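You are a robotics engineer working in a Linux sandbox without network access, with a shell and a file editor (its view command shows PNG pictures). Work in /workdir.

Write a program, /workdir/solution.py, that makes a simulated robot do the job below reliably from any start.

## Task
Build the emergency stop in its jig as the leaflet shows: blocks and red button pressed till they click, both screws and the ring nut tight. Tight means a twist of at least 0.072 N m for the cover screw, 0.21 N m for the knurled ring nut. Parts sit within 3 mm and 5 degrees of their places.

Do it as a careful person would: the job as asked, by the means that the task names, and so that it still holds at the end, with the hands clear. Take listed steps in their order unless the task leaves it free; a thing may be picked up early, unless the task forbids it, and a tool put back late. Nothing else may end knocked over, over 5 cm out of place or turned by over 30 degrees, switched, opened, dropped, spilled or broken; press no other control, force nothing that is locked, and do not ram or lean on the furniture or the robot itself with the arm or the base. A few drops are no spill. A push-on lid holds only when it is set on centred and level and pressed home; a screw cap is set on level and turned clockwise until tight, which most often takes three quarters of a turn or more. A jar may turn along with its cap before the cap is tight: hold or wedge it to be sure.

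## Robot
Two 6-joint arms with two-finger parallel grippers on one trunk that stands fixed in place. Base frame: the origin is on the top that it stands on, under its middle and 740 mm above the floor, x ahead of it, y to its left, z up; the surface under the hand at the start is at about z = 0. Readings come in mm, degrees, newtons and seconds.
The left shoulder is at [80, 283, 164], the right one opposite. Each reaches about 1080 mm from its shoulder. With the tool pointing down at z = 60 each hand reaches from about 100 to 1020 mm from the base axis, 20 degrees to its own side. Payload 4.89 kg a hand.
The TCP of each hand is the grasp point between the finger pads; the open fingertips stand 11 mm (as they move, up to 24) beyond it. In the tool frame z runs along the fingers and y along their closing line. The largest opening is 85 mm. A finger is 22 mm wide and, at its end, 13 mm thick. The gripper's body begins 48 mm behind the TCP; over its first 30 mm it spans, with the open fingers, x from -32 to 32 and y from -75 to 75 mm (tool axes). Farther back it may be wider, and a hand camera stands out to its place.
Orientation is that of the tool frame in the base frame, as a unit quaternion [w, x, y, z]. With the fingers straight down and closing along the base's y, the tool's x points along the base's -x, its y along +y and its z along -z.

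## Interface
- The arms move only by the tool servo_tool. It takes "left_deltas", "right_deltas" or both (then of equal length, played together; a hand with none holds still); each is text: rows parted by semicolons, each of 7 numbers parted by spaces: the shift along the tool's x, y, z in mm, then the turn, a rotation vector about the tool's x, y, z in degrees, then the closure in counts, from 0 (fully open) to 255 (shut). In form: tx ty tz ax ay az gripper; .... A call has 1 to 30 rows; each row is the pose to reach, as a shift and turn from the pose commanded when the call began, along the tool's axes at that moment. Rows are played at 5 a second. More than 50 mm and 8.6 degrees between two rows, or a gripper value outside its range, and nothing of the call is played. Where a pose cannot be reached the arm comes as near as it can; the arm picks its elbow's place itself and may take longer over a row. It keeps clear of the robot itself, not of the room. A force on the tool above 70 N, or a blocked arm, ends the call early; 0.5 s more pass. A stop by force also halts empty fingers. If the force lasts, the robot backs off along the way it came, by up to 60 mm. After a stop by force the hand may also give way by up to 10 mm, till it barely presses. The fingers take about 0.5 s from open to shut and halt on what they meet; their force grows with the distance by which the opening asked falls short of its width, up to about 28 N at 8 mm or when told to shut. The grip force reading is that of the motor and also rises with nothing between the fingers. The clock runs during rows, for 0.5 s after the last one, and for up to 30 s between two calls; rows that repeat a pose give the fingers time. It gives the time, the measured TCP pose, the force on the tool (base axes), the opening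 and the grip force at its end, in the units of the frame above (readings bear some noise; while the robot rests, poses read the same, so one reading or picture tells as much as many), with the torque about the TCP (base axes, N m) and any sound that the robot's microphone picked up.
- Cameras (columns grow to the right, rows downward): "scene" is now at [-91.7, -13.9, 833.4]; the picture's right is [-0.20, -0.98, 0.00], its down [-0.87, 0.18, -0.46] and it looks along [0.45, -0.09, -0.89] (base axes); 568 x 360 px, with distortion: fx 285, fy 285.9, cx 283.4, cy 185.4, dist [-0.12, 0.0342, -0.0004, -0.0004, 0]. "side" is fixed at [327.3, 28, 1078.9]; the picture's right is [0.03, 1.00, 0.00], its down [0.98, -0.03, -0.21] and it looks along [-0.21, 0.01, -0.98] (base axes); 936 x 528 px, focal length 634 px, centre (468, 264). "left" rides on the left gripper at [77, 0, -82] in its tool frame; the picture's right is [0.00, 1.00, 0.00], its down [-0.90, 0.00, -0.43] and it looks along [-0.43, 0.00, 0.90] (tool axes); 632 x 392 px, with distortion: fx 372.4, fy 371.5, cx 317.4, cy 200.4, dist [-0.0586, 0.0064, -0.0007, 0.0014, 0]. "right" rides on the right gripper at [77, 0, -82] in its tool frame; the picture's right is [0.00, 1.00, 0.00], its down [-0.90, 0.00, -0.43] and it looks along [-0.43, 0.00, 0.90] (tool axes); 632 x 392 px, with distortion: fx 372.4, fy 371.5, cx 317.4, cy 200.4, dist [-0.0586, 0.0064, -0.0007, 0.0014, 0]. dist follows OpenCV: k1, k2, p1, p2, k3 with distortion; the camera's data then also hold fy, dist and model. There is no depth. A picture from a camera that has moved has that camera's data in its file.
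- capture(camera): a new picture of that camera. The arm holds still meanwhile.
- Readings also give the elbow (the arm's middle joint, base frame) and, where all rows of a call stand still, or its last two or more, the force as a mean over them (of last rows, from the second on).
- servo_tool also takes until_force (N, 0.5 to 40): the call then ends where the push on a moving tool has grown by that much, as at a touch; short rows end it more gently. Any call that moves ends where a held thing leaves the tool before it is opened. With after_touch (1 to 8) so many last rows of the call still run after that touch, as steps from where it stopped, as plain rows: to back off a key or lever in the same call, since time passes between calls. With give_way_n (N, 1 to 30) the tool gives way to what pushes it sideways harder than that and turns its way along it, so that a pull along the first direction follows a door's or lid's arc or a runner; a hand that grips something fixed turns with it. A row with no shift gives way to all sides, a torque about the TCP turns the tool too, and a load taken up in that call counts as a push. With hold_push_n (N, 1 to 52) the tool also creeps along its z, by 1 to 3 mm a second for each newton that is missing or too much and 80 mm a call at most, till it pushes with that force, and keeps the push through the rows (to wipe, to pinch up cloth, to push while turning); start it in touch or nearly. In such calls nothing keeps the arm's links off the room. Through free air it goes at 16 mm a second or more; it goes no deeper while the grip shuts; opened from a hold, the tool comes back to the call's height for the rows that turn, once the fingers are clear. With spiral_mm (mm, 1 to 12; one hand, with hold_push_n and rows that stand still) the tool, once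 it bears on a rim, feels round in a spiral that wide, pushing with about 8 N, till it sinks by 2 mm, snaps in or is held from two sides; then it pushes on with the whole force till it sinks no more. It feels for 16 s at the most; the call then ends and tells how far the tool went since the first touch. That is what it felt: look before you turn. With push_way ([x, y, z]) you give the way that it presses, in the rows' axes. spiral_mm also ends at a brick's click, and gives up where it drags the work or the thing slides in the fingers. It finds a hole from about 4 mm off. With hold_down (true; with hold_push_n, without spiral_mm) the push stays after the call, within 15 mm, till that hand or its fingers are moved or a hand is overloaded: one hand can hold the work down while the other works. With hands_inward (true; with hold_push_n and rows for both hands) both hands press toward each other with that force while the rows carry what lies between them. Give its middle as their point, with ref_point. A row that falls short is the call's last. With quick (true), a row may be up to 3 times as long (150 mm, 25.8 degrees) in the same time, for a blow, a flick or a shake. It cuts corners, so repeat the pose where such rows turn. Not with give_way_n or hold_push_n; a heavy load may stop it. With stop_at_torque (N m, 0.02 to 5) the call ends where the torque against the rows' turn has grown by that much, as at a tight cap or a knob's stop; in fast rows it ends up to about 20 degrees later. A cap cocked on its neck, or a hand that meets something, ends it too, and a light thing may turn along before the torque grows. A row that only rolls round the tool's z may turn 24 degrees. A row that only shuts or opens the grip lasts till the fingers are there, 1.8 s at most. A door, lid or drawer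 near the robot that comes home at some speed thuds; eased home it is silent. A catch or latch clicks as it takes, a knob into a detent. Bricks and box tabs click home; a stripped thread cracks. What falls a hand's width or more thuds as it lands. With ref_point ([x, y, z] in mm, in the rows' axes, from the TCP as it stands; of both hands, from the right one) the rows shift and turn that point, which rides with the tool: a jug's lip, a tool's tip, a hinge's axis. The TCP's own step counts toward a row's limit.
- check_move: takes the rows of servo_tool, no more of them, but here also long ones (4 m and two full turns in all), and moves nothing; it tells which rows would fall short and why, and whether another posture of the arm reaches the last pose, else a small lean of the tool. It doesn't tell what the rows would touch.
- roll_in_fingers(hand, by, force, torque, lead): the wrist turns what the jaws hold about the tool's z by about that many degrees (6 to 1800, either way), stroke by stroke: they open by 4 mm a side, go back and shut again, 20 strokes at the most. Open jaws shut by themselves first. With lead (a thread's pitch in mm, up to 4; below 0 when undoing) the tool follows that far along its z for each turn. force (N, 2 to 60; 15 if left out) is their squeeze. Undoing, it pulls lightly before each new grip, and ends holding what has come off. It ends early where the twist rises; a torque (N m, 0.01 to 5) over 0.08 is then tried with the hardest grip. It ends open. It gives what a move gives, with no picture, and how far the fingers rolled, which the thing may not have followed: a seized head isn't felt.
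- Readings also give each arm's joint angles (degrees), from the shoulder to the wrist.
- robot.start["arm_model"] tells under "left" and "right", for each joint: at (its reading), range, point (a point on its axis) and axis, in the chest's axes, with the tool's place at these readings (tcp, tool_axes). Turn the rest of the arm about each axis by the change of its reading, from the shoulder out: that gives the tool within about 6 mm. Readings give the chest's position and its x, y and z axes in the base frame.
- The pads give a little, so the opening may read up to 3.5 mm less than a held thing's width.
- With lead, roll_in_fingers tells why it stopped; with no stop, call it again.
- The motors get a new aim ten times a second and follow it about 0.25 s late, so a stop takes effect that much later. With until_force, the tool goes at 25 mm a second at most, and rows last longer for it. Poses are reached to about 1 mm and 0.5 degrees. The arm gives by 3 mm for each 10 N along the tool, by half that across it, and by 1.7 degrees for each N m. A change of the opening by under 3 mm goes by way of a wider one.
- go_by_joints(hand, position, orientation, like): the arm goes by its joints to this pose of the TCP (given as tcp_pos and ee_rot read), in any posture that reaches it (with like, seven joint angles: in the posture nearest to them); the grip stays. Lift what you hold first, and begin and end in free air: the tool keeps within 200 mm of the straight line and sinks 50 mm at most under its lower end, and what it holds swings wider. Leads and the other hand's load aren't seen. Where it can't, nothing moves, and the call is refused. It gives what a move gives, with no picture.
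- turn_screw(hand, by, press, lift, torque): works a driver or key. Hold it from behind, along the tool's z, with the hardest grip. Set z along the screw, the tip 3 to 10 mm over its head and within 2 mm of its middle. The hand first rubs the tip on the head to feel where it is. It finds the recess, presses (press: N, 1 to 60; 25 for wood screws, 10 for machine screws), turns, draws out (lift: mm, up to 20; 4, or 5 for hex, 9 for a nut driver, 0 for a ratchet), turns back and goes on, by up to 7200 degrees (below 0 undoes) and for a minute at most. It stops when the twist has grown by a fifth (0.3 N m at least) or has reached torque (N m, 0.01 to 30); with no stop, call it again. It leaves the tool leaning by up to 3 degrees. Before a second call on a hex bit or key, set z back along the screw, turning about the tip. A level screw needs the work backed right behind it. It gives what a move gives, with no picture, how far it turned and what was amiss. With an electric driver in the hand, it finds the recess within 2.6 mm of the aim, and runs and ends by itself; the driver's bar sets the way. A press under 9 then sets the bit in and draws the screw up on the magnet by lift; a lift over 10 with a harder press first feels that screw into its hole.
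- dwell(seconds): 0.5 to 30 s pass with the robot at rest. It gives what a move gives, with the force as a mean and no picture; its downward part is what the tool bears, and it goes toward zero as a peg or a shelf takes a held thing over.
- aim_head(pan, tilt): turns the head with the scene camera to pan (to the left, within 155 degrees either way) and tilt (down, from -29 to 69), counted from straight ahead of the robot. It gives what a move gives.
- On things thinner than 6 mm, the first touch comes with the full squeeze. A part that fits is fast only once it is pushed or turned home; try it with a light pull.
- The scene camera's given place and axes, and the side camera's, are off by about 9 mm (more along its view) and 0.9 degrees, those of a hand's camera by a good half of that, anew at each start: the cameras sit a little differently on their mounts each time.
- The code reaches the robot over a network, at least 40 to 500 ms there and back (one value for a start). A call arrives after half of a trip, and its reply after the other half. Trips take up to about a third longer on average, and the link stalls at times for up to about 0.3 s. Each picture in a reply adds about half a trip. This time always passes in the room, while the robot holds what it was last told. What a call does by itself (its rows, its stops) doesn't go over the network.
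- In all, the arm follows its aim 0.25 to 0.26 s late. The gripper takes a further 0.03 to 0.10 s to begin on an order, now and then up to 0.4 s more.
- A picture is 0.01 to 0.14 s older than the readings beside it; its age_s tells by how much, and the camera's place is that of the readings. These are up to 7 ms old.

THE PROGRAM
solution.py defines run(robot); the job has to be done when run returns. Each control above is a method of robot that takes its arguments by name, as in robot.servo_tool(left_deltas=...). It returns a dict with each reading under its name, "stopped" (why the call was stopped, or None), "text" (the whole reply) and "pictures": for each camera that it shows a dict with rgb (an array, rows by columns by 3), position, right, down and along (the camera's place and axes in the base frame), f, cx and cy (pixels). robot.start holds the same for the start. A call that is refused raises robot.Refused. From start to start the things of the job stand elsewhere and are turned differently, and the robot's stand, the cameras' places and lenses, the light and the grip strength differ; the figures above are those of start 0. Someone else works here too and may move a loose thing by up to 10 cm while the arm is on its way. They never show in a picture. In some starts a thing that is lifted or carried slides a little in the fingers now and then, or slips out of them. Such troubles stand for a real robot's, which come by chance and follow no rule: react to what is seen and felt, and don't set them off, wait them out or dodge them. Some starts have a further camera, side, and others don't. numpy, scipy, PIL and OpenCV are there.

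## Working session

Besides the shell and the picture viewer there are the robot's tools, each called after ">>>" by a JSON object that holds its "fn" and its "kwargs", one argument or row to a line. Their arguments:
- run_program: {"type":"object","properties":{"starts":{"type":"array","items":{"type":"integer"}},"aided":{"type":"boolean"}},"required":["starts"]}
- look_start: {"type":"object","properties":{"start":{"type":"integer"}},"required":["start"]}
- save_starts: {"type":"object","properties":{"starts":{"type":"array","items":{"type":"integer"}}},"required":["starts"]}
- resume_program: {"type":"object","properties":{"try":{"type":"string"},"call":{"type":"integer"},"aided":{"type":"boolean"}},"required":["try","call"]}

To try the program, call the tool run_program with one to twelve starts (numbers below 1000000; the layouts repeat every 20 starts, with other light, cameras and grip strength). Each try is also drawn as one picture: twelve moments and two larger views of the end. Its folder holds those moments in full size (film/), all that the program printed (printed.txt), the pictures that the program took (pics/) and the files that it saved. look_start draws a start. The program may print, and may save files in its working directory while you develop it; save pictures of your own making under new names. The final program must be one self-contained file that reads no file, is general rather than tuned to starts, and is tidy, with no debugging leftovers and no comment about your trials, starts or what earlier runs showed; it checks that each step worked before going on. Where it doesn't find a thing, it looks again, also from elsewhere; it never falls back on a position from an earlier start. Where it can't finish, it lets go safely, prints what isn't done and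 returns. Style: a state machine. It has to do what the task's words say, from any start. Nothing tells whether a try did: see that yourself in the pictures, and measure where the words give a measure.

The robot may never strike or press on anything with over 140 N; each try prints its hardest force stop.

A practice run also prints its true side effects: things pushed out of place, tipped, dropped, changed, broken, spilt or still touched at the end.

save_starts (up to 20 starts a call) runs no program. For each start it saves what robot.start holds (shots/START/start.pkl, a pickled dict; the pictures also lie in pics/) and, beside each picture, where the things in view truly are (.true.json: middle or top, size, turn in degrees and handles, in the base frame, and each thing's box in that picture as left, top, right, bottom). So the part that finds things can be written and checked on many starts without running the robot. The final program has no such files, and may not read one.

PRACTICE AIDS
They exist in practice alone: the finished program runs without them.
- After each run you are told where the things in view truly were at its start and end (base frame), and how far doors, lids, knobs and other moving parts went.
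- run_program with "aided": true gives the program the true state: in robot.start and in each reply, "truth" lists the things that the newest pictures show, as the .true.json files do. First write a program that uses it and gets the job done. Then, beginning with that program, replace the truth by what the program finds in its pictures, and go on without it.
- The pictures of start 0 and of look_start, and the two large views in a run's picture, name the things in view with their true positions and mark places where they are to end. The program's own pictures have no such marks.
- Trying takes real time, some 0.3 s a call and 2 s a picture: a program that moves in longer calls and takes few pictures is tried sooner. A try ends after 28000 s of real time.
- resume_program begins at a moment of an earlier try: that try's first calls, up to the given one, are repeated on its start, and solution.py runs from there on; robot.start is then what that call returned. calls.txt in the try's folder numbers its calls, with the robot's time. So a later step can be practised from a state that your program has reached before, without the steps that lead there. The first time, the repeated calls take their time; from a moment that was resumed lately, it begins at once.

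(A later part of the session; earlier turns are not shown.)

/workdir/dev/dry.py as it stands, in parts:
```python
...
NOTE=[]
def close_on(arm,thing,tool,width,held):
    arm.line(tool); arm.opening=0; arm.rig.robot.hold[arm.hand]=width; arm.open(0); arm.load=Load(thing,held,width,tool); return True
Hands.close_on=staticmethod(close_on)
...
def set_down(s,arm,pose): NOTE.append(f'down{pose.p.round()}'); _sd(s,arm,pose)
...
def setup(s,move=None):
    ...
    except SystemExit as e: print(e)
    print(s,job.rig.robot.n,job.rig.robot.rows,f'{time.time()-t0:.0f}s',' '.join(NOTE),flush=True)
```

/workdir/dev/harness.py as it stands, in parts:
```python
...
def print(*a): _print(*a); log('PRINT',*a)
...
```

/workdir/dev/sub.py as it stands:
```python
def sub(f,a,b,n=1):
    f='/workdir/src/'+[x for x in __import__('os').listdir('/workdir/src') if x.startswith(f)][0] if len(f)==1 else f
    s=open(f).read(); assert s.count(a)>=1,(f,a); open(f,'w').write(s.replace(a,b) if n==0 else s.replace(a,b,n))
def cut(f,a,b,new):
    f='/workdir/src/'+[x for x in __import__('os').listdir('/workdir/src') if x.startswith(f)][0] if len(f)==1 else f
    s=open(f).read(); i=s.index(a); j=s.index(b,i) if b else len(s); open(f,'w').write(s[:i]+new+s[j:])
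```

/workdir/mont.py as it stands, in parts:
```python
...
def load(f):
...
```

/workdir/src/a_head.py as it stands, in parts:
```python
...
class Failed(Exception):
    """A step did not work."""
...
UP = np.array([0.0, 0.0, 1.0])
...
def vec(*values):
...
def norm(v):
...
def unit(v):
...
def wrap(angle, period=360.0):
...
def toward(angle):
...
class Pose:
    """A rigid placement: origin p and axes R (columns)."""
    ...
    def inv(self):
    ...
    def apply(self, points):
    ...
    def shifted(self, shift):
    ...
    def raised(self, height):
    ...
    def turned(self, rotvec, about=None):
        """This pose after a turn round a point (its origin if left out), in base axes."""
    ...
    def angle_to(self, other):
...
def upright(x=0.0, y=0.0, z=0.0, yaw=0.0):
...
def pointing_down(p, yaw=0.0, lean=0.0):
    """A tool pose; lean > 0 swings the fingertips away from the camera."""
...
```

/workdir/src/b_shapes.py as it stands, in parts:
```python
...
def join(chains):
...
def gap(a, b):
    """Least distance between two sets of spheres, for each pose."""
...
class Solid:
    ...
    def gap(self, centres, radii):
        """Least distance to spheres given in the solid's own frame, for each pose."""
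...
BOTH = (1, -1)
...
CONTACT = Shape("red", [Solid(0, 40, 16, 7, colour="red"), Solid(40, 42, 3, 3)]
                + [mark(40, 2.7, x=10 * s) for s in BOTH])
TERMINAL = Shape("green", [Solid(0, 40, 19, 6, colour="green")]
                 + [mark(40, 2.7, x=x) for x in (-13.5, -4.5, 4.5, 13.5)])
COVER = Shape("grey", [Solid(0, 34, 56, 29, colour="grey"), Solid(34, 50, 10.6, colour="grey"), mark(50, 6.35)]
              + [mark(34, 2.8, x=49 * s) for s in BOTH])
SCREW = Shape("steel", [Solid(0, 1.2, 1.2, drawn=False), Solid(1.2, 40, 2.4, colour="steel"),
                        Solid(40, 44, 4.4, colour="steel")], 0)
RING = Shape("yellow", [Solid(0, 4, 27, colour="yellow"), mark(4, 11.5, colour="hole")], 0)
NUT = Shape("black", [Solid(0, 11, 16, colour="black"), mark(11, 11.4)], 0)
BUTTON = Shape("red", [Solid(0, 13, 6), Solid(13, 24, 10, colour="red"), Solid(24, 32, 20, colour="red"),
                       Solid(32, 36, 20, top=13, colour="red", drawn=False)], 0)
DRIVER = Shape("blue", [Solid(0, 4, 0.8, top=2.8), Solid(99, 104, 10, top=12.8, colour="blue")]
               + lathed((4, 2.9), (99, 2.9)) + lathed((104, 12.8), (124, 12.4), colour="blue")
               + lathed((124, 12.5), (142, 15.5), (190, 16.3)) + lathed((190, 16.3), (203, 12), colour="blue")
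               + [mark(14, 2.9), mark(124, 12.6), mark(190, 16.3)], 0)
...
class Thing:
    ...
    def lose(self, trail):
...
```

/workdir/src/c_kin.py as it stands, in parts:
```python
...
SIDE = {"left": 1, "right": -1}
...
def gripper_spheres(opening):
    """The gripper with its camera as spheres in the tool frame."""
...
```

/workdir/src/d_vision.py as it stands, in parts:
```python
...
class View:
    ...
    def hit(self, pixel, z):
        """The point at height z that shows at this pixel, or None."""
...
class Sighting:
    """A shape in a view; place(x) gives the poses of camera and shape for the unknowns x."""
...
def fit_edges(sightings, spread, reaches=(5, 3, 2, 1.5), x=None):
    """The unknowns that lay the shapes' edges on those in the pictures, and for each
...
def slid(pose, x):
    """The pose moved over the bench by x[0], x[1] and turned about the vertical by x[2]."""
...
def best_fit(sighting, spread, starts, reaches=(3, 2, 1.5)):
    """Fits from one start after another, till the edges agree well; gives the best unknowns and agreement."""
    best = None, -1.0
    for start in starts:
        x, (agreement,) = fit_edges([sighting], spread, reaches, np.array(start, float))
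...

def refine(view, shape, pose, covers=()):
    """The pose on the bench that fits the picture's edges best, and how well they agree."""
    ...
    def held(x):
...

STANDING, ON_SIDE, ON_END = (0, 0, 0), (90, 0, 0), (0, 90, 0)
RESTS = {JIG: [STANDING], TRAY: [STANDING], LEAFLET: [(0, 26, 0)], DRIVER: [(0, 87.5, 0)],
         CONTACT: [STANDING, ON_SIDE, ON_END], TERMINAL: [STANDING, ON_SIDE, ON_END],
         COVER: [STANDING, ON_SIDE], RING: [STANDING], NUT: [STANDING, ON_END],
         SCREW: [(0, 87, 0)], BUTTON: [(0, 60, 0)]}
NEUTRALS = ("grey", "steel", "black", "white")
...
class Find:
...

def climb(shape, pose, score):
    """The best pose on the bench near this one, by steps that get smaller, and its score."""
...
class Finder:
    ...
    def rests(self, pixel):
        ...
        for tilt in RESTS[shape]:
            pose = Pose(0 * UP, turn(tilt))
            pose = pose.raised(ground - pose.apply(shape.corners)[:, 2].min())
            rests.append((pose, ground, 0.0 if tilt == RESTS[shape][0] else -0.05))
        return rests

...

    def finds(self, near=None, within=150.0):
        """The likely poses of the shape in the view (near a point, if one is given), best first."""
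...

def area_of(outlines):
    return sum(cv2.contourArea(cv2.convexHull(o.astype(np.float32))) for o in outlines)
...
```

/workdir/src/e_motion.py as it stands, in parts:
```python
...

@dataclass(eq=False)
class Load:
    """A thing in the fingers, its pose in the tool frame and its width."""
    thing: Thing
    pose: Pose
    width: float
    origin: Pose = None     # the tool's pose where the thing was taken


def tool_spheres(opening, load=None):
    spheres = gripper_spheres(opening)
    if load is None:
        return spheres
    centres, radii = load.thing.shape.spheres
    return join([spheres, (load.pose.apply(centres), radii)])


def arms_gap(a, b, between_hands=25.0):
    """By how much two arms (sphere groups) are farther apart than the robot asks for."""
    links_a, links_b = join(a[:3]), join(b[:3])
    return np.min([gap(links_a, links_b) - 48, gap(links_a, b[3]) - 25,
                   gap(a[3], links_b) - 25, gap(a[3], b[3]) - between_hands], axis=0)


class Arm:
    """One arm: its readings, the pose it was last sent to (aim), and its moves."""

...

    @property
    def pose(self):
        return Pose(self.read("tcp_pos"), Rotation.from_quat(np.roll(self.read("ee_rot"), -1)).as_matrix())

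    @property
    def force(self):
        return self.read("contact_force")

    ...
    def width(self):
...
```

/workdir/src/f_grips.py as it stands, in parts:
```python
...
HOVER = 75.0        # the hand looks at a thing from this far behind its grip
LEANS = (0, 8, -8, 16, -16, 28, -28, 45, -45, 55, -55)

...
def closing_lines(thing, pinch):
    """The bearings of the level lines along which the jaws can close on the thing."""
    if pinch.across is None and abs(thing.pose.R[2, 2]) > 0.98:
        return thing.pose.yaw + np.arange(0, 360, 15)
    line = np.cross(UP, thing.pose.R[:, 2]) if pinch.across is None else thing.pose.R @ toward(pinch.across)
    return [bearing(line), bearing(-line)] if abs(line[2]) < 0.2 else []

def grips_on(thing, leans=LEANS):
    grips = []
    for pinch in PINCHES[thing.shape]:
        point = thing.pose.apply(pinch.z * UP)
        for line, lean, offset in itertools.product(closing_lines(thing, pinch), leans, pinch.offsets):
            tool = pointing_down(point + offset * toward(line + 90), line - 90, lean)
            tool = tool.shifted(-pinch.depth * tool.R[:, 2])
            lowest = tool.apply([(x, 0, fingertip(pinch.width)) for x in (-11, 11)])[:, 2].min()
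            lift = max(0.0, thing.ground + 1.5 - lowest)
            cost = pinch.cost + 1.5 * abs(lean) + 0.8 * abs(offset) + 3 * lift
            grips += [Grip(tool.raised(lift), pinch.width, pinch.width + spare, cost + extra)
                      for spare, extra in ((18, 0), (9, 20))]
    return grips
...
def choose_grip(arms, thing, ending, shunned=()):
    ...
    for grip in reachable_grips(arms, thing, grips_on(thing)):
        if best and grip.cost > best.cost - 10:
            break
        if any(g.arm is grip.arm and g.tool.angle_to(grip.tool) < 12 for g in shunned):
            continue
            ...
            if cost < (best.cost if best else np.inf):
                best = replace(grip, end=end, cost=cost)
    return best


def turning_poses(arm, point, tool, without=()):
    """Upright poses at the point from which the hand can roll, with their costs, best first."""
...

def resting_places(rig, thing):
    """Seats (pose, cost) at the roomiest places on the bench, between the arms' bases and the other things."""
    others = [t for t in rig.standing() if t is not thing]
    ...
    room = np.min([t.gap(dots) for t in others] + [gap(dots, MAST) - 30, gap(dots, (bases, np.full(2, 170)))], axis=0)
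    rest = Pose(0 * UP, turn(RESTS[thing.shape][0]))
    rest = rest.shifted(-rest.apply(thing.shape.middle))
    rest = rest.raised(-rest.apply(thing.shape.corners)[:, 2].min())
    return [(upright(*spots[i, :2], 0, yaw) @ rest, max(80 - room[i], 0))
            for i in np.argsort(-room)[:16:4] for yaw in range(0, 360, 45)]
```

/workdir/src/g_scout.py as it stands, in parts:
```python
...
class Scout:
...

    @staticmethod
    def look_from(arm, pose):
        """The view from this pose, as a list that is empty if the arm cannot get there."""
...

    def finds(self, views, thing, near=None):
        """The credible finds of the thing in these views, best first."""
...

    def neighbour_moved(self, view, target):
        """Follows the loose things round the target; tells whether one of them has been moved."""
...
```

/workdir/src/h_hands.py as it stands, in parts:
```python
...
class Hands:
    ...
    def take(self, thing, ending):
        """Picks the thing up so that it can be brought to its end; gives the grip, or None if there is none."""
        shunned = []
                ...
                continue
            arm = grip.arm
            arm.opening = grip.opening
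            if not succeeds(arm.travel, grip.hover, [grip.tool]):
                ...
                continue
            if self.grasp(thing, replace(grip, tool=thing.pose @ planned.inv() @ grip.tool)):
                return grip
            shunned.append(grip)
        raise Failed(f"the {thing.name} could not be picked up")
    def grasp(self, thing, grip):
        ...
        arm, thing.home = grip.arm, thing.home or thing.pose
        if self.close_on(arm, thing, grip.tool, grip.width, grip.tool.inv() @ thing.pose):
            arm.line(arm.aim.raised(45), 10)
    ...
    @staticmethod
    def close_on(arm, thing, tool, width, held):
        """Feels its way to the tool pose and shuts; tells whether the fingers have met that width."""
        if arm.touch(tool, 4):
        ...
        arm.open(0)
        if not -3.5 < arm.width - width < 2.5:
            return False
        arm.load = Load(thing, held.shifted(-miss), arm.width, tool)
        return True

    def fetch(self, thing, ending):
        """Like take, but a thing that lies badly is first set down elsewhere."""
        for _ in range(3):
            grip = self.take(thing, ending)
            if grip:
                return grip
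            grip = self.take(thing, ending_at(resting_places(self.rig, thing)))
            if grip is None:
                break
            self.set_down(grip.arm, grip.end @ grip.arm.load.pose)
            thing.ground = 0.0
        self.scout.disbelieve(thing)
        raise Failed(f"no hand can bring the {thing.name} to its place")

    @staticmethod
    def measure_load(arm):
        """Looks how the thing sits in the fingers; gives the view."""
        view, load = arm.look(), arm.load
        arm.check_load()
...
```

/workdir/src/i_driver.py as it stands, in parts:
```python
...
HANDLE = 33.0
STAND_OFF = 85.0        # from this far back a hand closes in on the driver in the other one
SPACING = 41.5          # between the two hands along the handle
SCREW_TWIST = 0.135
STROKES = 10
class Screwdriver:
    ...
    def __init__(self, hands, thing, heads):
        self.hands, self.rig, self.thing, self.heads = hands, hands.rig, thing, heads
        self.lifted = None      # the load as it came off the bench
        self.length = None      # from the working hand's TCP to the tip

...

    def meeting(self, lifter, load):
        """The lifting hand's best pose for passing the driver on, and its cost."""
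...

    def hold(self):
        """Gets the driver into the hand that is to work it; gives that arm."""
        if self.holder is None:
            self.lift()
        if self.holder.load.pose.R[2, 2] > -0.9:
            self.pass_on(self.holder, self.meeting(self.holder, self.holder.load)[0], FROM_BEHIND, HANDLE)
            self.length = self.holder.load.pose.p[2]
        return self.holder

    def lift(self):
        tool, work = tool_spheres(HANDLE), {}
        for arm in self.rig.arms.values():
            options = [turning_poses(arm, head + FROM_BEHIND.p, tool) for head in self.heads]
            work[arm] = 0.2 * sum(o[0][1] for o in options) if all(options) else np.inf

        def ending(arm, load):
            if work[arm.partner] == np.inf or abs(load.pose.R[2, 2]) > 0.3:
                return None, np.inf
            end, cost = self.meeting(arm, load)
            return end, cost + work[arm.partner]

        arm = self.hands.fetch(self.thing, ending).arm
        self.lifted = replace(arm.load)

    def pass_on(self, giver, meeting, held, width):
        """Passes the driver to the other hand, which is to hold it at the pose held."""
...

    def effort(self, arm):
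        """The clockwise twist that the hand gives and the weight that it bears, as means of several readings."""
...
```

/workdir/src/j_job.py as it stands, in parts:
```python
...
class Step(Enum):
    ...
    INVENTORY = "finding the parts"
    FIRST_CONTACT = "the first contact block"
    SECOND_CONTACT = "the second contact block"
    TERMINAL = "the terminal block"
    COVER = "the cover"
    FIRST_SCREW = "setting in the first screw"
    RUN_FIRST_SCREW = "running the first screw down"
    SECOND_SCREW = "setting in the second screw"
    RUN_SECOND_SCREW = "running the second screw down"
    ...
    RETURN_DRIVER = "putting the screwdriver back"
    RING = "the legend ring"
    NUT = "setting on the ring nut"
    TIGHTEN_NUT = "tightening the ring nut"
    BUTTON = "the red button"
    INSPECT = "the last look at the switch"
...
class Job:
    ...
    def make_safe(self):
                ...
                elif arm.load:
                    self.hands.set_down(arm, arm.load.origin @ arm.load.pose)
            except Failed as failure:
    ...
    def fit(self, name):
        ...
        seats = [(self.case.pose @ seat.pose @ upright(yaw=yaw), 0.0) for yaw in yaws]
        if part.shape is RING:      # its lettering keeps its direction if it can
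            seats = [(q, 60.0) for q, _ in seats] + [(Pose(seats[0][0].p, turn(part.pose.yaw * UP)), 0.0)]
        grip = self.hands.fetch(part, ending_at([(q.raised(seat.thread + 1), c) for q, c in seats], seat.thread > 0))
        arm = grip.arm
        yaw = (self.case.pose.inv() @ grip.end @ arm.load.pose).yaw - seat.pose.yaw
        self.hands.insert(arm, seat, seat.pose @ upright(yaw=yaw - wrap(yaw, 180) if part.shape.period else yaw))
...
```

View /workdir/v/a.png

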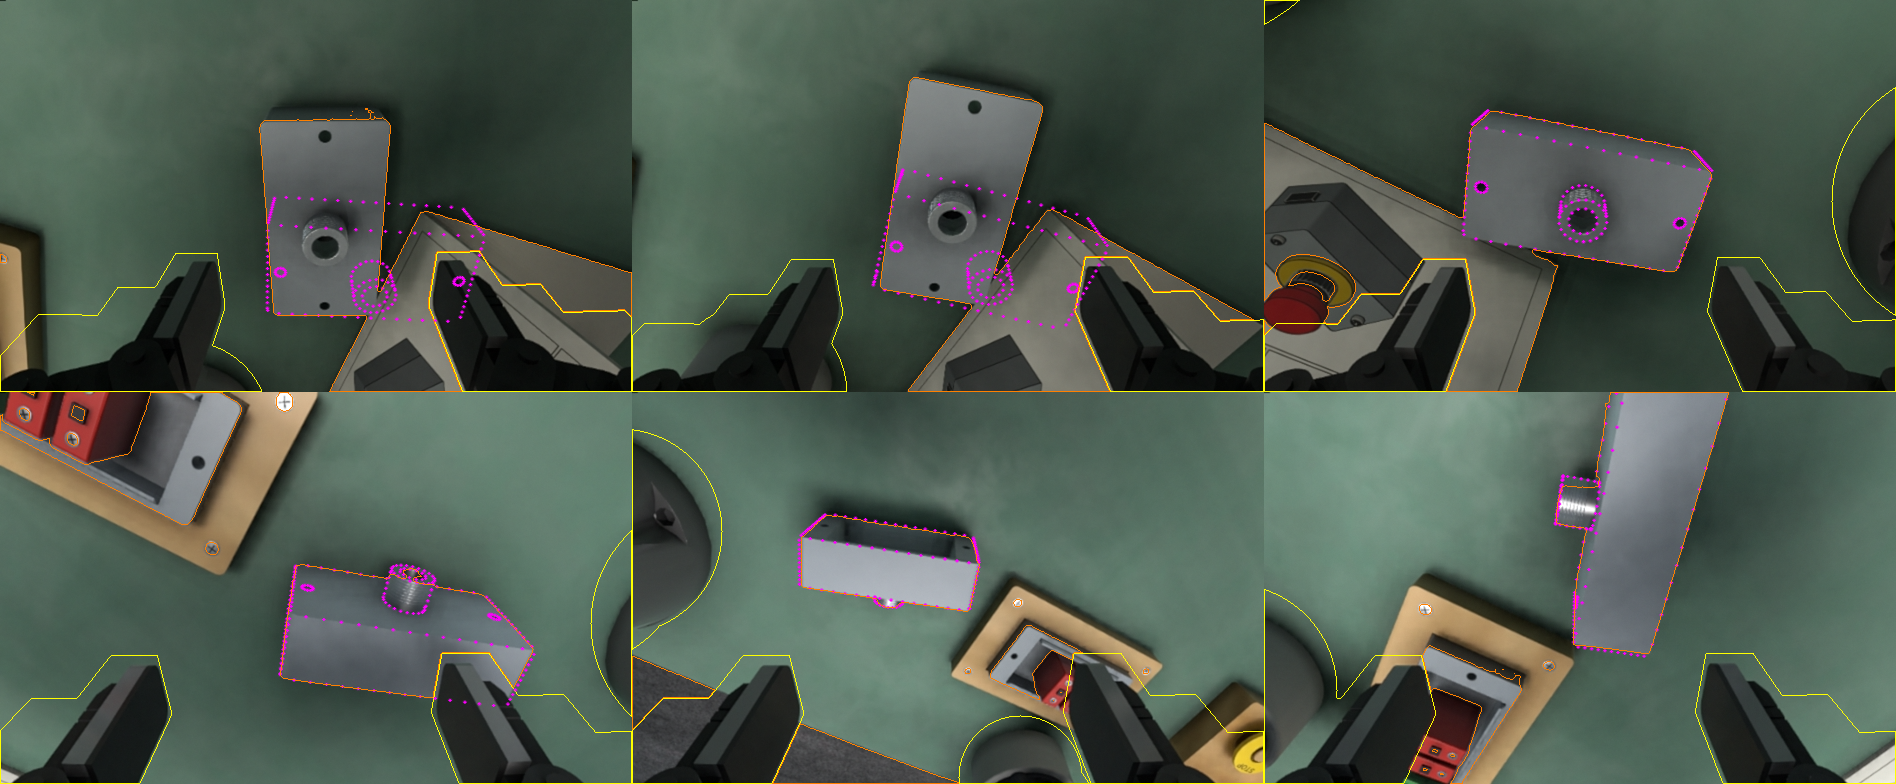

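```bash
cd /workdir; cat > /tmp/e4.py <<'EOF'
exec(open('/workdir/dev/sub.py').read())
cut('f','@dataclass\nclass Pinch','@dataclass(eq=False)\nclass Grip','''@dataclass
class Pinch:
    """Where the pads close on a shape."""
    point: tuple
    width: float
    depth: float            # how far beyond the TCP that point then lies
    axis: int = None        # the shape's axis along which they close; None if it is round
    cost: float = 0.0


PINCHES = {
    CONTACT: [Pinch((0, y, 33), 32, 16, 0, 0.8 * abs(y)) for y in (0, 4, -4)]
    + [Pinch((x, 0, 33), 14, 17, 1, 45 + 0.8 * abs(x)) for x in (0, 8, -8)],
    TERMINAL: [Pinch((0, y, 33), 38, 15.5, 0, 0.8 * abs(y)) for y in (0, 4, -4)]
    + [Pinch((x, 0, 33), 12, 17, 1, 45 + 0.8 * abs(x)) for x in (0, 10, -10)],
    COVER: [Pinch((x, 0, 22), 58, 10, 1, 0.8 * abs(x)) for x in (0, 12, -12, 25, -25)]
    + [Pinch((44 * sx, 12 * sy, 17), 34, 12, 2, 60) for sx in BOTH for sy in BOTH],
    SCREW: [Pinch((0, 0, 42), 9, 13)],
    RING: [Pinch((0, 0, 2), 54, 17.5)],
    NUT: [Pinch((0, 0, 6.5), 32, 19)],
    BUTTON: [Pinch((0, 0, 28), 40, 15.5)],
    DRIVER: [Pinch((0, 0, 140), 33, 11), Pinch((0, 0, 112), 25, 12, cost=60)],
}


''')
sub('f','''    if pinch.across is None and abs''','''    if pinch.axis is None and abs''')
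sub('f','''if pinch.across is None else thing.pose.R @ toward(pinch.across)''','''if pinch.axis is None else thing.pose.R[:, pinch.axis]''')
sub('f','''def grips_on(thing, leans=LEANS):''','''def grips_on(thing):''')
sub('f','''        point = thing.pose.apply(pinch.z * UP)
        for line, lean, offset in itertools.product(closing_lines(thing, pinch), leans, pinch.offsets):
            tool = pointing_down(point + offset * toward(line + 90), line - 90, lean)
''','''        for line, lean in itertools.product(closing_lines(thing, pinch), LEANS):
            tool = pointing_down(thing.pose.apply(pinch.point), line - 90, lean)
''')
sub('f','''1.5 * abs(lean) + 0.8 * abs(offset) + 3 * lift''','''1.5 * abs(lean) + 3 * lift''')
sub('f','''def resting_places(rig, thing):
    """Seats (pose, cost) at the roomiest places on the bench, between the arms' bases and the other things."""''','''def resting_places(rig, thing, tilt):
    """Seats (pose, cost) with this tilt at the roomiest places on the bench, among the arms and the other things."""''')
sub('f','''    rest = Pose(0 * UP, turn(RESTS[thing.shape][0]))
    rest = rest.shifted(-rest.apply(thing.shape.middle))
    rest = rest.raised(-rest.apply(thing.shape.corners)[:, 2].min())
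    return [(upright(*spots[i, :2], 0, yaw) @ rest, max(80 - room[i], 0))
            for i in np.argsort(-room)[:16:4] for yaw in range(0, 360, 45)]
''','''    rests = [resting(thing.shape, turn(tilt) @ turn(spin * UP)) for spin in range(0, 360, 180 if thing.shape.period else 90)]
    return [(upright(*spots[i, :2], 0, yaw) @ rest, max(80 - room[i], 0))
            for i in np.argsort(-room)[:16:4] for yaw in range(0, 360, 45) for rest in rests]
''')
sub('d','''            pose = Pose(0 * UP, turn(tilt))
            pose = pose.raised(ground - pose.apply(shape.corners)[:, 2].min())
            rests.append((pose, ground, 0.0 if tilt == RESTS[shape][0] else -0.05))
''','''            rests.append((resting(shape, turn(tilt)).raised(ground), ground, -0.05 * (tilt != RESTS[shape][0])))
''')
sub('d','''def climb(''','''def resting(shape, axes):
    """The pose with these axes in which the shape rests on the bench, with its middle over the origin."""
    x, y, _ = axes @ shape.middle
    return Pose(-vec(x, y, (shape.corners @ axes[2]).min()), axes)


def climb(''')
sub('d','''STANDING, ON_SIDE, ON_END = (0, 0, 0), (90, 0, 0), (0, 90, 0)''','''STANDING, ON_SIDE, ON_END, UPSIDE_DOWN = (0, 0, 0), (90, 0, 0), (0, 90, 0), (180, 0, 0)''')
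sub('d','''TERMINAL: [STANDING, ON_SIDE, ON_END],
         COVER: [STANDING, ON_SIDE], RING''','''TERMINAL: [STANDING, ON_SIDE, ON_END, UPSIDE_DOWN],
         COVER: [STANDING, ON_END, ON_SIDE], RING''')
sub('d','''BUTTON: [(0, 60, 0)]}''','''BUTTON: [(0, 60, 0), UPSIDE_DOWN]}''')
cut('d','''    def finds(self, near=None''','''def area_of(''','''    def covers(self, pose):
        return [t for t in self.others if norm(t.middle - pose.p) < 220]

    def refined(self, find):
        pose, agreement = refine(self.view, self.shape, find.pose, self.covers(find.pose))
        overlap = self.overlap(pose, find.ground)
        if overlap < find.overlap - 0.08:
            return replace(find, agreement=agreement)
        return replace(find, pose=pose, overlap=max(overlap, find.overlap), agreement=agreement)

    def finds(self, near=None, within=150.0):
        """The likely poses of the shape in the view (near a point, if one is given), best first."""
        finds = []
        patches = (p for p in sorted(self.patches, key=cv2.contourArea, reverse=True)
                   if cv2.contourArea(p) >= 8 and self.on_bench(p))
        for moments in map(cv2.moments, itertools.islice(patches, 12)):
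            pixel = vec(moments["m10"], moments["m01"]) / moments["m00"]
            spot = self.view.hit(pixel, 25)
            if spot is not None and (near is None or norm((spot - near)[:2]) < within):
                finds += self.finds_at(pixel, moments["m00"])
        finds = sorted((f for f in finds if f.overlap > 0.35), key=lambda f: -f.overlap - f.likely)[:6]
        return sorted(map(self.refined, finds), key=lambda f: -f.score)

    def again(self, thing):
        """The find at the place where the thing is thought to be."""
        return self.refined(Find(thing.pose, self.overlap(thing.pose, thing.ground), thing.ground, 0.05))


def seen_by_all(finders, find):
    """The find as it fits the views of all these finders together."""
    sightings = [Sighting(f.view, f.shape, lambda x, f=f: (f.view.pose, slid(find.pose, x)), f.covers(find.pose))
                 for f in finders]
    x, agreements = fit_edges(sightings, (4, 4, 8))
    pose = slid(find.pose, x)
    shared, joined = np.sum([finder.areas(pose, find.ground) for finder in finders], axis=0)
    return replace(find, pose=pose, overlap=shared / joined, agreement=np.average(agreements, weights=np.add(agreements, 0.3)))


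''')
cut('g','''    def finds(self, views''','''    def neighbour_moved(''','''    def finder(self, view, thing):
        return Finder(view, thing.shape, [t for t in self.rig.standing() if t is not thing])

    def credible(self, thing, finds):
        """Those of the finds that may be the thing, best first."""
        wrong = [t for t in self.mistakes if t.shape is thing.shape]
        finds = [f for f in finds if f.credible(thing.shape) and not any(
            norm(f.pose.apply(t.shape.middle) - t.middle) < 8 and abs(f.pose.R[2] @ t.pose.R[2]) > 0.9 for t in wrong)]
        return sorted(finds, key=lambda f: -f.score)

    def finds(self, views, thing, near=None):
        return self.credible(thing, [find for view in views for find in self.finder(view, thing).finds(near)])

    def disbelieve(self, thing):
        self.mistakes.append(replace(thing))
        thing.pose = None

    def spot(self, views, thing, near=None):
        """Gives the thing the pose of its best find, if there is one."""
        finds = self.finds(views, thing, near)
        if finds:
            thing.pose, thing.ground, thing.doubt = finds[0].pose, finds[0].ground, 2.0
        return bool(finds)

    def locate(self, thing):
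        """Looks for a thing: where it was last, then over the whole bench, then place by place."""
        places = [vec(x, y, 0) for x in (130, 290, 0) for y in (0, -190, 190, -380, 380)]
        for view in itertools.chain(() if thing.trail is None else self.closeups(thing.trail), self.overviews(),
                                    *[self.closeups(place, (280,), 1) for place in places]):
            while self.spot([view], thing):
                if self.examine(thing):
                    return
        self.mistakes = []
        raise Failed(f"the {thing.name} is nowhere to be seen")

    def examine(self, thing):
        """Looks closely from several sides how the thing rests; tells whether it is there."""
        middle, shape = thing.middle, thing.shape
        finders = [self.finder(view, thing) for view in self.closeups(middle, (230,), 3)]
        finds = [find for finder in finders for find in finder.finds(middle, 60) + [finder.again(thing)]]
        finds = [replace(f, pose=f.pose.turned(yaw * UP, f.pose.apply(shape.middle)), likely=min(f.likely, 0))
                 for f in finds if f.overlap > 0.6 and norm(f.pose.apply(shape.middle) - middle) < 30
                 for yaw in range(0, 360, 90 if shape.period and f.pose.tilt > 5 else 360)]
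        finds = self.credible(thing, [seen_by_all(finders, find) for find in finds])
        if finders and not finds:
            self.disbelieve(thing)
            return False
        if finds:
            thing.pose, thing.ground = finds[0].pose, finds[0].ground
        thing.doubt = 1.0
        return True

    def confirm(self, view, thing):
        """Measures a thing in a close view; one that is not there loses its pose."""
        before, middle, finder = thing.pose, thing.middle, self.finder(view, thing)
        finds = self.credible(thing, finder.finds(middle) + [finder.again(thing)])
        if not finds:
            return thing.lose(middle)
        find = max(finds, key=lambda f: f.score + 0.3 * (norm(f.pose.apply(thing.shape.middle) - middle) < 20))
        thing.pose, thing.ground, thing.doubt = likest(find.pose, before, thing.shape), find.ground, 1.0

''')
cut('h','''    def fetch(''','''    @staticmethod
    def measure_load''','''    def fetch(self, thing, ending):
        """Like take, but a thing that rests badly is first set down elsewhere, turned over if need be."""
        for _ in range(4):
            grip = self.take(thing, ending)
            if grip:
                return grip
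            grips = (self.take(thing, ending_at(resting_places(self.rig, thing, tilt))) for tilt in RESTS[thing.shape])
            grip = next(filter(None, grips), None)
            if grip is None:
                break
            self.set_down(grip.arm, grip.end @ grip.arm.load.pose)
            thing.ground, thing.doubt = 0.0, 2.0
            self.scout.examine(thing)
        if thing.pose is not None:
            self.scout.disbelieve(thing)
        raise Failed(f"no hand can bring the {thing.name} to its place")

''')
sub('j','''        if part.shape is RING:      # its lettering keeps its direction if it can
''','''        if not part.shape.period and not seat.thread:       # lettering keeps its direction if it can
''')
EOF
python3 /tmp/e4.py; sed -i 's/^def examine(s,t): .*/def examine(s,t): NOTE.append("examine"); list(s.closeups(t.middle,(230,),3)); t.doubt=1.0/' dev/dry.py
cat > /tmp/t9.py <<'EOF'
__name__='x'
exec(open('/workdir/dev/dry.py').read())
s=int(sys.argv[1]); rng=np.random.default_rng(s)
order=list(PARTS)
for name,tilt in [('first contact block',ON_SIDE),('second contact block',ON_END),('terminal block',ON_SIDE),('terminal block',UPSIDE_DOWN),('cover',ON_SIDE),('cover',ON_END),('first screw',(0,87,0)),('second screw',(0,87,0)),('legend ring',STANDING),('ring nut',ON_END),('red button',(0,60,0)),('red button',UPSIDE_DOWN)]:
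    job=setup(s); NOTE.clear(); t0=time.time()
    for n in order[:order.index(name)]:
        p=job.parts[n]; p.pose=job.case.pose@PARTS[n][1].pose; p.fitted=True
    p=job.parts[name]; c=job.case.pose.p; way=unit(p.middle-c)*(1-UP); at=c+way*rng.uniform(110,140)+rng.normal(size=3)*(10,10,0)
    p.pose=upright(at[0],at[1],0,rng.uniform(0,360))@resting(p.shape,turn(tilt)); p.ground=0; p.doubt=1
    try: job.fit(name); r='ok'
    except Failed as e: r='FAIL '+str(e)
    print(name,tilt,at[:2].round(),r,f'{time.time()-t0:.0f}s',' '.join(n.split(':')[-1] for n in NOTE),flush=True)
EOF
export OMP_NUM_THREADS=1 OPENBLAS_NUM_THREADS=1; (python3 /tmp/t9.py 0 > /tmp/d1.txt 2>&1 & python3 /tmp/t9.py 2 > /tmp/d2.txt 2>&1; wait); cat /tmp/d1.txt /tmp/d2.txt
```

```text
first contact block (90, 0, 0) [138. 184.] ok 11s NONE l45>45w32c172 down[200. 200.   0.] examine l0>0w32c30
second contact block (0, 90, 0) [236. -39.] FAIL no hand can bring the second contact block to its place 23s NONE NONE NONE r0>0w14c66 down[239.  20.  16.] examine NONE NONE NONE r0>0w14c53 down[239.  20.  16.] examine NONE NONE NONE r0>0w14c53 down[239.  20.  16.] examine NONE NONE NONE r0>0w14c53 down[239.  20.  16.] examine
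terminal block (90, 0, 0) [125. 161.] FAIL no hand can bring the terminal block to its place 3s NONE NONE NONE NONE NONE
terminal block (180, 0, 0) [120. 162.] ok 21s NONE NONE NONE r45>45w12c228 down[180. 220.  19.] examine NONE r45>45w12c187 down[200. 220.   0.] examine r0>0w38c39
cover (90, 0, 0) [241.  94.] ok 14s NONE NONE l45>45w34c219 down[165. 200.  56.] examine r45>45w58c166
cover (0, 90, 0) [230.  96.] ok 5s r45>45w58c145
first screw (0, 87, 0) [103. -79.] ok 10s NONE r8>8w9c121 down[118. 200.   2.] examine r55>32w9c242
second screw (0, 87, 0) [104. -68.] FAIL no hand can bring the second screw to its place 1s NONE NONE
legend ring (0, 0, 0) [161. -60.] ok 4s r0>0w54c24
ring nut (0, 90, 0) [153. -66.] ok 2s l45>45w32c209
red button (0, 60, 0) [102. -82.] ok 2s r0>60w40c107
red button (180, 0, 0) [121. -56.] FAIL no hand can bring the red button to its place 53s NONE NONE r0>0w40c46 down[140. 200.  36.] examine NONE NONE r0>0w40c29 down[140. 200.  36.] examine NONE NONE r0>0w40c29 down[140. 200.  36.] examine NONE NONE r0>0w40c29 down[140. 200.  36.] examine
first contact block (90, 0, 0) [ 251. -133.] FAIL no hand can bring the first contact block to its place 2s NONE NONE NONE NONE
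second contact block (0, 90, 0) [ 44. -89.] FAIL no hand can bring the second contact block to its place 2s NONE NONE NONE NONE
terminal block (90, 0, 0) [ 280. -105.] ok 3s r55>35w38c172
terminal block (180, 0, 0) [ 291. -108.] ok 45s NONE NONE NONE r45>45w12c228 down[ 180. -200.   19.] examine NONE l45>45w12c237 down[ 160. -200.    0.] examine l0>0w38c6
cover (90, 0, 0) [  85. -129.] FAIL no hand can bring the cover to its place 25s NONE NONE NONE l0>0w34c81 down[  35. -180.   29.] examine NONE NONE NONE l0>0w34c72 down[  35. -180.   29.] examine NONE NONE NONE l0>0w34c72 down[  35. -180.   29.] examine NONE NONE NONE l0>0w34c72 down[  35. -180.   29.] examine
cover (0, 90, 0) [  92. -160.] ok 4s r45>45w58c144
first screw (0, 87, 0) [194.  74.] FAIL no hand can bring the first screw to its place 17s NONE l0>0w9c60 down[  38. -180.    2.] examine NONE l0>0w9c53 down[  38. -180.    2.] examine NONE l0>0w9c53 down[  38. -180.    2.] examine NONE l0>0w9c53 down[  38. -180.    2.] examine
second screw (0, 87, 0) [188.  78.] FAIL no hand can bring the second screw to its place 18s NONE l0>0w9c60 down[  38. -180.    2.] examine NONE l0>0w9c53 down[  38. -180.    2.] examine NONE l0>0w9c53 down[  38. -180.    2.] examine NONE l0>0w9c53 down[  38. -180.    2.] examine
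legend ring (0, 0, 0) [171.  75.] ok 4s l0>0w54c24
ring nut (0, 90, 0) [156.  82.] ok 7s NONE NONE l0>0w32c29 down[  56. -176.   16.] examine l45>45w32c207
red button (0, 60, 0) [171.  81.] ok 2s l8>52w40c110
red button (180, 0, 0) [210.  90.] FAIL no hand can bring the red button to its place 50s NONE NONE l0>0w40c36 down[  80. -180.   36.] examine NONE NONE l0>0w40c30 down[  80. -180.   36.] examine NONE NONE l0>0w40c30 down[  80. -180.   36.] examine NONE NONE l0>0w40c30 down[  80. -180.   36.] examine
```

```bash
cd /workdir; cat > /tmp/e5.py <<'EOF'
exec(open('/workdir/dev/sub.py').read())
sub('e','''    origin: Pose = None     # the tool's pose where the thing was taken
''','''    end: Pose = None        # the tool's pose where the thing is to go
    before: "Load" = None   # how the other hand held it, if it was passed on
''')
sub('f','''    DRIVER: [Pinch((0, 0, 140), 33, 11), Pinch((0, 0, 112), 25, 12, cost=60)],
}
''','''    DRIVER: [Pinch((0, 0, 140), 33, 11), Pinch((0, 0, 112), 25, 12, cost=60)],
}
PINCHES_LYING = {       # these leave the usual place free for the other hand
    CONTACT: [Pinch((0, 0, 9), 32, 16, 0, 10), Pinch((0, 0, 9), 14, 17, 1, 10)],
    TERMINAL: [Pinch((0, 0, 9), 38, 15.5, 0, 10), Pinch((0, 0, 9), 12, 17, 1, 10)],
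    COVER: [Pinch((40 * sx, 0, 17), 58, 10, 1, 10) for sx in BOTH]
    + [Pinch((44 * sx, 12 * sy, 17), 34, 12, 2, 10) for sx in BOTH for sy in BOTH],
    SCREW: [Pinch((0, 0, 14), 4.8, 21, cost=10)],
}
''')
sub('f','''for x in (0, 12, -12, 25, -25)]
    + [Pinch((44 * sx, 12 * sy, 17), 34, 12, 2, 60) for sx in BOTH for sy in BOTH],
''','''for x in (0, 12, -12, 25, -25)],
''')
sub('f','''    for pinch in PINCHES[thing.shape]:
''','''    for pinch in PINCHES[thing.shape] + PINCHES_LYING.get(thing.shape, []) * thing.lying:
''')
sub('b','''    @property
    def top(self):
        return self.pose.apply(self.shape.corners)''','''    @property
    def lying(self):
        return self.pose.tilt > 20

    @property
    def top(self):
        return self.pose.apply(self.shape.corners)''')
sub('f','''def turning_poses(''','''def upright_holds(arm, thing, ending):
    """The ways (load, cost) in which the arm could hold the thing from above and bring it to its end."""
    model, holds = replace(thing, pose=upright(z=100), ground=0.0), []
    for grip in grips_on(model):
        if grip.cost < 1 and abs(wrap(grip.tool.yaw, 90)) < 1:
            load = Load(thing, grip.tool.inv() @ model.pose, grip.width)
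            load.end, cost = ending(arm, load)
            holds += [(load, cost)] if cost < np.inf else []
    return holds


def hands_gap(one, other):
    """The least gap between two hands that hold a thing like this, while either of them is open."""
    apart, gaps = one.pose @ other.pose.inv(), []
    for a, b in ((SPARE, 0), (0, SPARE)):
        centres, radii = gripper_spheres(other.width + b)
        gaps.append(gap(gripper_spheres(one.width + a), (apart.apply(centres), radii)))
    return min(gaps)


def meeting(giver, load, hold):
    """A hand's best pose for passing its load on (hold: as the other hand is to have it), and its cost."""
    taker, apart = giver.partner, hold.pose @ load.pose.inv()
    if hands_gap(load, hold) < 0 or abs(apart.R[2, 2]) > 0.9:
        return None, np.inf
    across, up = unit(UP - apart.R[:, 2]), -unit(UP + apart.R[:, 2])
    taking = [Pose(vec(x, y, z), turn((yaw - 90 * SIDE[taker.hand]) * UP) @ [across, np.cross(up, across), up])
              for x in (220, 300, 380) for y in (-90, 0, 90) for z in (170, 260, 340) for yaw in (0, 30, -30)]
    giving, tools = [q @ apart for q in taking], [tool_spheres(held.width + SPARE) for held in (hold, load)]
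    costs = np.array([0.03 * norm(q.p - giver.aim.p) + 2 * max(lean_of(q) - 50, 0) for q in giving])
    for arm, poses, tool in zip((taker, giver), (taking, giving), tools):
        costs += np.max([strain(arm, [q.shifted(-back * q.R[:, 2]) for q in poses], tool, [load.thing])
                         for back in (0, STAND_OFF)], axis=0)
    room = np.minimum(arms_gap(taker.body(taking, tools[0]), giver.body(giving, tools[1]), -np.inf),
                      giver.bench_room(giving, tool_spheres(load.width, load), [load.thing]) - 2 * FREE_GAP)
    costs += np.where(room > 5, 3 * np.maximum(12 - room, 0), np.inf)
    return giving[np.argmin(costs)], costs.min()


def best_meeting(giver, load, holds):
    """Among the other hand's holds (load, cost): the giver's pose, the cost and the hold that suit best."""
    best = None, np.inf, None
    for hold, extra in holds[giver.partner]:
        pose, cost = meeting(giver, load, hold)
        cost += extra + 4 * max(5 - hands_gap(load, hold), 0)
        if cost < best[1]:
            best = pose, cost, hold
    return best


def turning_poses(''')
sub('f','''LEANS = (''','''STAND_OFF = 85.0    # from this far back a hand closes in on a thing in the other one
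SPARE = 18.0        # so much wider than a thing the fingers open, where there is room
LEANS = (''')
sub('f','for spare, extra in ((18, 0), (9, 20))]','for spare, extra in ((SPARE, 0), (SPARE / 2, 20))]')
sub('f','''        if best and grip.cost > best.cost - 10:
            break
''','''        if best and (grip.cost > best.cost - 10 or grip.cost > first + 45):
            break
''')
sub('f','''                best = replace(grip, end=end, cost=cost)
''','''                first, best = min(first, grip.cost), replace(grip, end=end, cost=cost)
''')
sub('f','''    best = None
    for grip in reachable_grips''','''    best, first = None, np.inf
    for grip in reachable_grips''')
sub('h','''gives the grip, or None if there is none."""''','''gives the arm, or None if there is no grip."""''')
sub('h','''@ grip.tool)):
                return grip
''','''@ grip.tool)):
                return arm
''')
sub('h','''        if self.close_on(arm, thing, grip.tool, grip.width, grip.tool.inv() @ thing.pose):''','''        if self.close_on(arm, grip.tool, Load(thing, grip.tool.inv() @ thing.pose, grip.width, grip.end)):''')
sub('h','''    def close_on(arm, thing, tool, width, held):
        """Feels its way to the tool pose and shuts; tells whether the fingers have met that width."""''','''    def close_on(arm, tool, load):
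        """Feels its way to the tool pose and shuts; tells whether the fingers have met the load."""''')
sub('h','''arm.width - width < 2.5''','''arm.width - load.width < 2.5''')
sub('h','''Load(thing, held.shifted(-miss), arm.width, tool)''','''replace(load, pose=load.pose.shifted(-miss), width=arm.width)''')
cut('h','''    def fetch(''','''    @staticmethod
    def measure_load''','''    def fetch(self, thing, ending, holds=None):
        """Gets the thing into a hand that can bring it to its end, and gives that arm.  A thing that lies is
        passed from hand to hand (holds: how each may have it then); one that rests badly is first moved."""
        for _ in range(4):
            if thing.pose is None:
                self.scout.locate(thing)
            if thing.lying:
                holds = holds or {arm: upright_holds(arm, thing, ending) for arm in self.rig.arms.values()}
                arm = self.take(thing, lambda arm, load: best_meeting(arm, load, holds)[:2])
                if arm:
                    return self.pass_on(arm, holds)
            arm = ending and self.take(thing, ending)
            if arm:
                return arm
            arms = (self.take(thing, ending_at(resting_places(self.rig, thing, tilt))) for tilt in RESTS[thing.shape])
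            arm = next(filter(None, arms), None)
            if arm is None:
                break
            self.set_down(arm, arm.load.end @ arm.load.pose)
            thing.ground, thing.doubt = 0.0, 2.0
            self.scout.examine(thing)
        if thing.pose is not None:
            self.scout.disbelieve(thing)
        raise Failed(f"no hand can bring the {thing.name} to its place")

    def pass_on(self, giver, holds):
        """Passes the load to the other hand and gives that arm."""
        taker, load = giver.partner, giver.load
        pose, _, hold = best_meeting(giver, load, holds)
        if hold is None:
            raise Failed(f"the hands find no place to pass the {load.thing.name} on")
        taker.opening = hold.width + SPARE
        giver.travel(pose, beside=pose @ load.pose @ hold.pose.inv())
        self.measure_load(giver)
        away = np.sign(hold.pose.inv().p[2] - load.pose.inv().p[2])
        shifted = [replace(hold, pose=hold.pose @ upright(z=-away * z), before=load) for z in range(0, 13, 2)]
        hold = next((h for h in shifted if hands_gap(load, h) > 2), shifted[0])
        tool = giver.pose @ load.pose @ hold.pose.inv()
        back = tool.shifted(-STAND_OFF * tool.R[:, 2])
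        taker.go(back)
        if not self.close_on(taker, tool, hold):
            taker.open(hold.width + SPARE)
            taker.line(back)
            raise Failed(f"the {load.thing.name} could not be passed from hand to hand")
        giver.load = None
        giver.open(load.width + SPARE)
        giver.back_off(STAND_OFF)
        taker.open(0)
        return taker

''')
sub('h','''        giver.travel(pose, beside=pose @ load.pose @ hold.pose.inv())''','''        giver.travel(pose)''')
sub('h','''    @staticmethod
    def let_go(''','''    def put_away(self, arm):
        """Sets the load down where it was first found, or else at a free place."""
        thing = arm.load.thing
        places = [(q, 200 + cost) for tilt in RESTS[thing.shape] for q, cost in resting_places(self.rig, thing, tilt)]
        end, cost = ending_at([(thing.home @ upright(yaw=yaw), 0) for yaw in (0, 180)] + places)(arm, arm.load)
        if cost == np.inf:
            raise Failed(f"there is no place to set the {thing.name} down")
        self.set_down(arm, end @ arm.load.pose)

    @staticmethod
    def let_go(''')
sub('i','''STAND_OFF = 85.0        # from this far back a hand closes in on the driver in the other one
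SPACING = 41.5          # between the two hands along the handle
''','')
sub('i','''        self.lifted = None      # the load as it came off the bench
''','')
cut('i','''    def meeting(''','''    def effort(''','''    def hold(self):
        """Gets the driver into the hand that is to work it; gives that arm."""
        if self.holder is None:
            holds = {}
            for arm in self.rig.arms.values():
                options = [turning_poses(arm, head + FROM_BEHIND.p, tool_spheres(HANDLE)) for head in self.heads]
                cost = 0.2 * sum(o[0][1] for o in options) if all(options) else np.inf
                holds[arm] = [(Load(self.thing, FROM_BEHIND, HANDLE), cost)]
            self.length = self.hands.fetch(self.thing, None, holds).load.pose.p[2]
        return self.holder

    def put_back(self):
        """Lays the driver down where it was found."""
        home, arm = self.thing.home, self.holder
        if arm is None:
            if self.thing.pose is None:
                self.hands.scout.locate(self.thing)
            if norm(self.thing.middle - home.apply(DRIVER.middle)) < 25 and self.thing.pose.angle_to(home) < 15:
                return
            arm = self.hands.fetch(self.thing, ending_at([(home, 0)]))
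        elif arm.load.pose.R[2, 2] < -0.9:
            arm = self.hands.pass_on(arm, {arm.partner: [(arm.load.before, 0)]})
        self.hands.set_down(arm, home)

''')
sub('j','''                    self.hands.set_down(arm, arm.load.origin @ arm.load.pose)''','''                    self.hands.put_away(arm)''')
sub('j','''        grip = self.hands.fetch(part''','''        arm = self.hands.fetch(part''')
sub('j','''        arm = grip.arm
''','')
sub('j','''grip.end @ arm.load.pose''','''arm.load.end @ arm.load.pose''')
EOF
python3 /tmp/e5.py; python3 - <<'EOF'
s=open('/workdir/dev/dry.py').read()
s=s.replace('''def close_on(arm,thing,tool,width,held):
    arm.line(tool); arm.opening=0; arm.rig.robot.hold[arm.hand]=width; arm.open(0); arm.load=Load(thing,held,width,tool); return True''','''def close_on(arm,tool,load):
    arm.line(tool); arm.opening=0; arm.rig.robot.hold[arm.hand]=load.width; arm.open(0); arm.load=replace(load)
    if load.before: NOTE.append(f'pass{tool.p.round()}g{hands_gap(load,load.before):.0f}')
    return True''')
open('/workdir/dev/dry.py','w').write(s)
EOF
export OMP_NUM_THREADS=1 OPENBLAS_NUM_THREADS=1; (python3 /tmp/t9.py 0 > /tmp/d1.txt 2>&1 & python3 /tmp/t9.py 2 > /tmp/d2.txt 2>&1; wait); cat /tmp/d1.txt /tmp/d2.txt
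```

```text
Traceback (most recent call last):
  File "/tmp/t9.py", line 2, in <module>
    exec(open('/workdir/dev/dry.py').read())
    ~~~~^^^^^^^^^^^^^^^^^^^^^^^^^^^^^^^^^^^^
  File "<string>", line 1, in <module>
  File "<string>", line 2, in <module>
  File "/workdir/src/e_motion.py", line 9, in <module>
    @dataclass(eq=False)
     ~~~~~~~~~^^^^^^^^^^
AttributeError: 'NoneType' object has no attribute '__dict__'. Did you mean: '__dir__'?
Traceback (most recent call last):
  File "/tmp/t9.py", line 2, in <module>
    exec(open('/workdir/dev/dry.py').read())
    ~~~~^^^^^^^^^^^^^^^^^^^^^^^^^^^^^^^^^^^^
  File "<string>", line 1, in <module>
  File "<string>", line 2, in <module>
  File "/workdir/src/e_motion.py", line 9, in <module>
    @dataclass(eq=False)
     ~~~~~~~~~^^^^^^^^^^
AttributeError: 'NoneType' object has no attribute '__dict__'. Did you mean: '__dir__'?
```

```bash
cd /workdir; sed -i 's/    before: "Load" = None   # how the other hand held it, if it was passed on/    before: object = None   # the load as the other hand had it, if it was passed on/' src/e_motion.py; export OMP_NUM_THREADS=1 OPENBLAS_NUM_THREADS=1; (python3 /tmp/t9.py 0 > /tmp/d1.txt 2>&1 & python3 /tmp/t9.py 2 > /tmp/d2.txt 2>&1; wait); cat /tmp/d1.txt /tmp/d2.txt
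```

```text
first contact block (90, 0, 0) [138. 184.] ok 5s r0>45w32c55 pass[220.  90. 170.]g6
second contact block (0, 90, 0) [236. -39.] ok 6s r0>45w14c36 pass[220.  -0. 170.]g9
terminal block (90, 0, 0) [125. 161.] FAIL no hand can bring the terminal block to its place 5s NONE NONE NONE NONE NONE NONE
terminal block (180, 0, 0) [120. 162.] ok 27s l28>76w12c157 pass[220.  90. 260.]g15
cover (90, 0, 0) [241.  94.] ok 5s l0>45w34c31 pass[300.  90. 170.]g11
cover (0, 90, 0) [230.  96.] ok 6s l0>45w34c29 pass[220.  90. 170.]g28
first screw (0, 87, 0) [103. -79.] ok 14s NONE NONE r8>8w9c121 down[118. 200.   2.] examine NONE r55>32w9c242
second screw (0, 87, 0) [104. -68.] ok 13s NONE NONE r0>0w4.8c61 down[118. 200.   2.] examine NONE r55>32w9c235
legend ring (0, 0, 0) [161. -60.] ok 3s r0>0w54c24
ring nut (0, 90, 0) [153. -66.] ok 4s r0>45w32c14 pass[220. -90. 170.]g6
red button (0, 60, 0) [102. -82.] ok 5s l28>44w40c58 pass[220.   0. 170.]g8
red button (180, 0, 0) [121. -56.] ok 16s l28>76w40c127 pass[220. -90. 340.]g13
first contact block (90, 0, 0) [ 251. -133.] ok 4s r0>45w32c43 pass[220. -90. 170.]g6
second contact block (0, 90, 0) [ 44. -89.] FAIL no hand can bring the second contact block to its place 5s NONE NONE NONE NONE NONE
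terminal block (90, 0, 0) [ 280. -105.] ok 5s r0>45w38c40 pass[300. -90. 170.]g7
terminal block (180, 0, 0) [ 291. -108.] ok 42s r28>76w12c122 pass[380. -90. 170.]g15
cover (90, 0, 0) [  85. -129.] ok 4s l0>45w34c26 pass[220. -90. 170.]g11
cover (0, 90, 0) [  92. -160.] ok 6s r0>45w34c22 pass[220. -90. 170.]g28
first screw (0, 87, 0) [194.  74.] FAIL no hand can bring the first screw to its place 21s NONE NONE l0>0w4.8c51 down[  76. -196.    2.] examine NONE NONE l0>0w4.8c44 down[  76. -196.    2.] examine NONE NONE l0>0w4.8c44 down[  76. -196.    2.] examine NONE NONE l0>0w4.8c44 down[  76. -196.    2.] examine
second screw (0, 87, 0) [188.  78.] FAIL no hand can bring the second screw to its place 28s NONE NONE l0>0w9c60 down[  38. -180.    2.] examine NONE NONE l0>0w9c53 down[  38. -180.    2.] examine NONE NONE l0>0w9c53 down[  38. -180.    2.] examine NONE NONE l0>0w9c53 down[  38. -180.    2.] examine
legend ring (0, 0, 0) [171.  75.] ok 4s l0>0w54c24
ring nut (0, 90, 0) [156.  82.] ok 3s l0>45w32c20 pass[220.  90. 170.]g6
red button (0, 60, 0) [171.  81.] ok 4s NONE l8>52w40c110
red button (180, 0, 0) [210.  90.] ok 37s l28>76w40c126 pass[220.  90. 260.]g8
```

```bash
cd /workdir; cat > /tmp/t10.py <<'EOF'
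__name__='x'
exec(open('/workdir/dev/dry.py').read())
job=setup(2); p=job.parts['first screw']
for n in list(PARTS)[:4]:
    q=job.parts[n]; q.pose=job.case.pose@PARTS[n][1].pose; q.fitted=True
p.pose=upright(76,-196,0,30)@resting(SCREW,turn((0,87,0))); p.ground=0; p.doubt=1
seat=PARTS['first screw'][1]
ending=ending_at([((job.case.pose@seat.pose@upright(yaw=y)).raised(11),0) for y in range(0,360,30)],True)
holds={a:upright_holds(a,p,ending) for a in job.rig.arms.values()}
print({a.hand:[round(c) for h,c in v] for a,v in holds.items()})
for g in reachable_grips(job.rig.arms.values(),p,grips_on(p))[:12]:
    l=Load(p,g.tool.inv()@p.pose,g.width)
    print(g.arm.hand,g.width,round(lean_of(g.tool)),round(g.cost),[round(float(hands_gap(l,h)),1) for h,c in holds[g.arm.partner]],best_meeting(g.arm,l,holds)[1])
EOF
export OMP_NUM_THREADS=1 OPENBLAS_NUM_THREADS=1; python3 /tmp/t10.py
```

```text
{'left': [], 'right': []}
left 4.8 0 36 [] inf
left 4.8 0 36 [] inf
left 9 0 44 [] inf
left 9 0 44 [] inf
left 4.8 8 52 [] inf
left 4.8 8 52 [] inf
left 4.8 8 52 [] inf
left 4.8 8 52 [] inf
left 4.8 0 56 [] inf
left 4.8 0 56 [] inf
left 9 8 60 [] inf
left 9 8 60 [] inf
```

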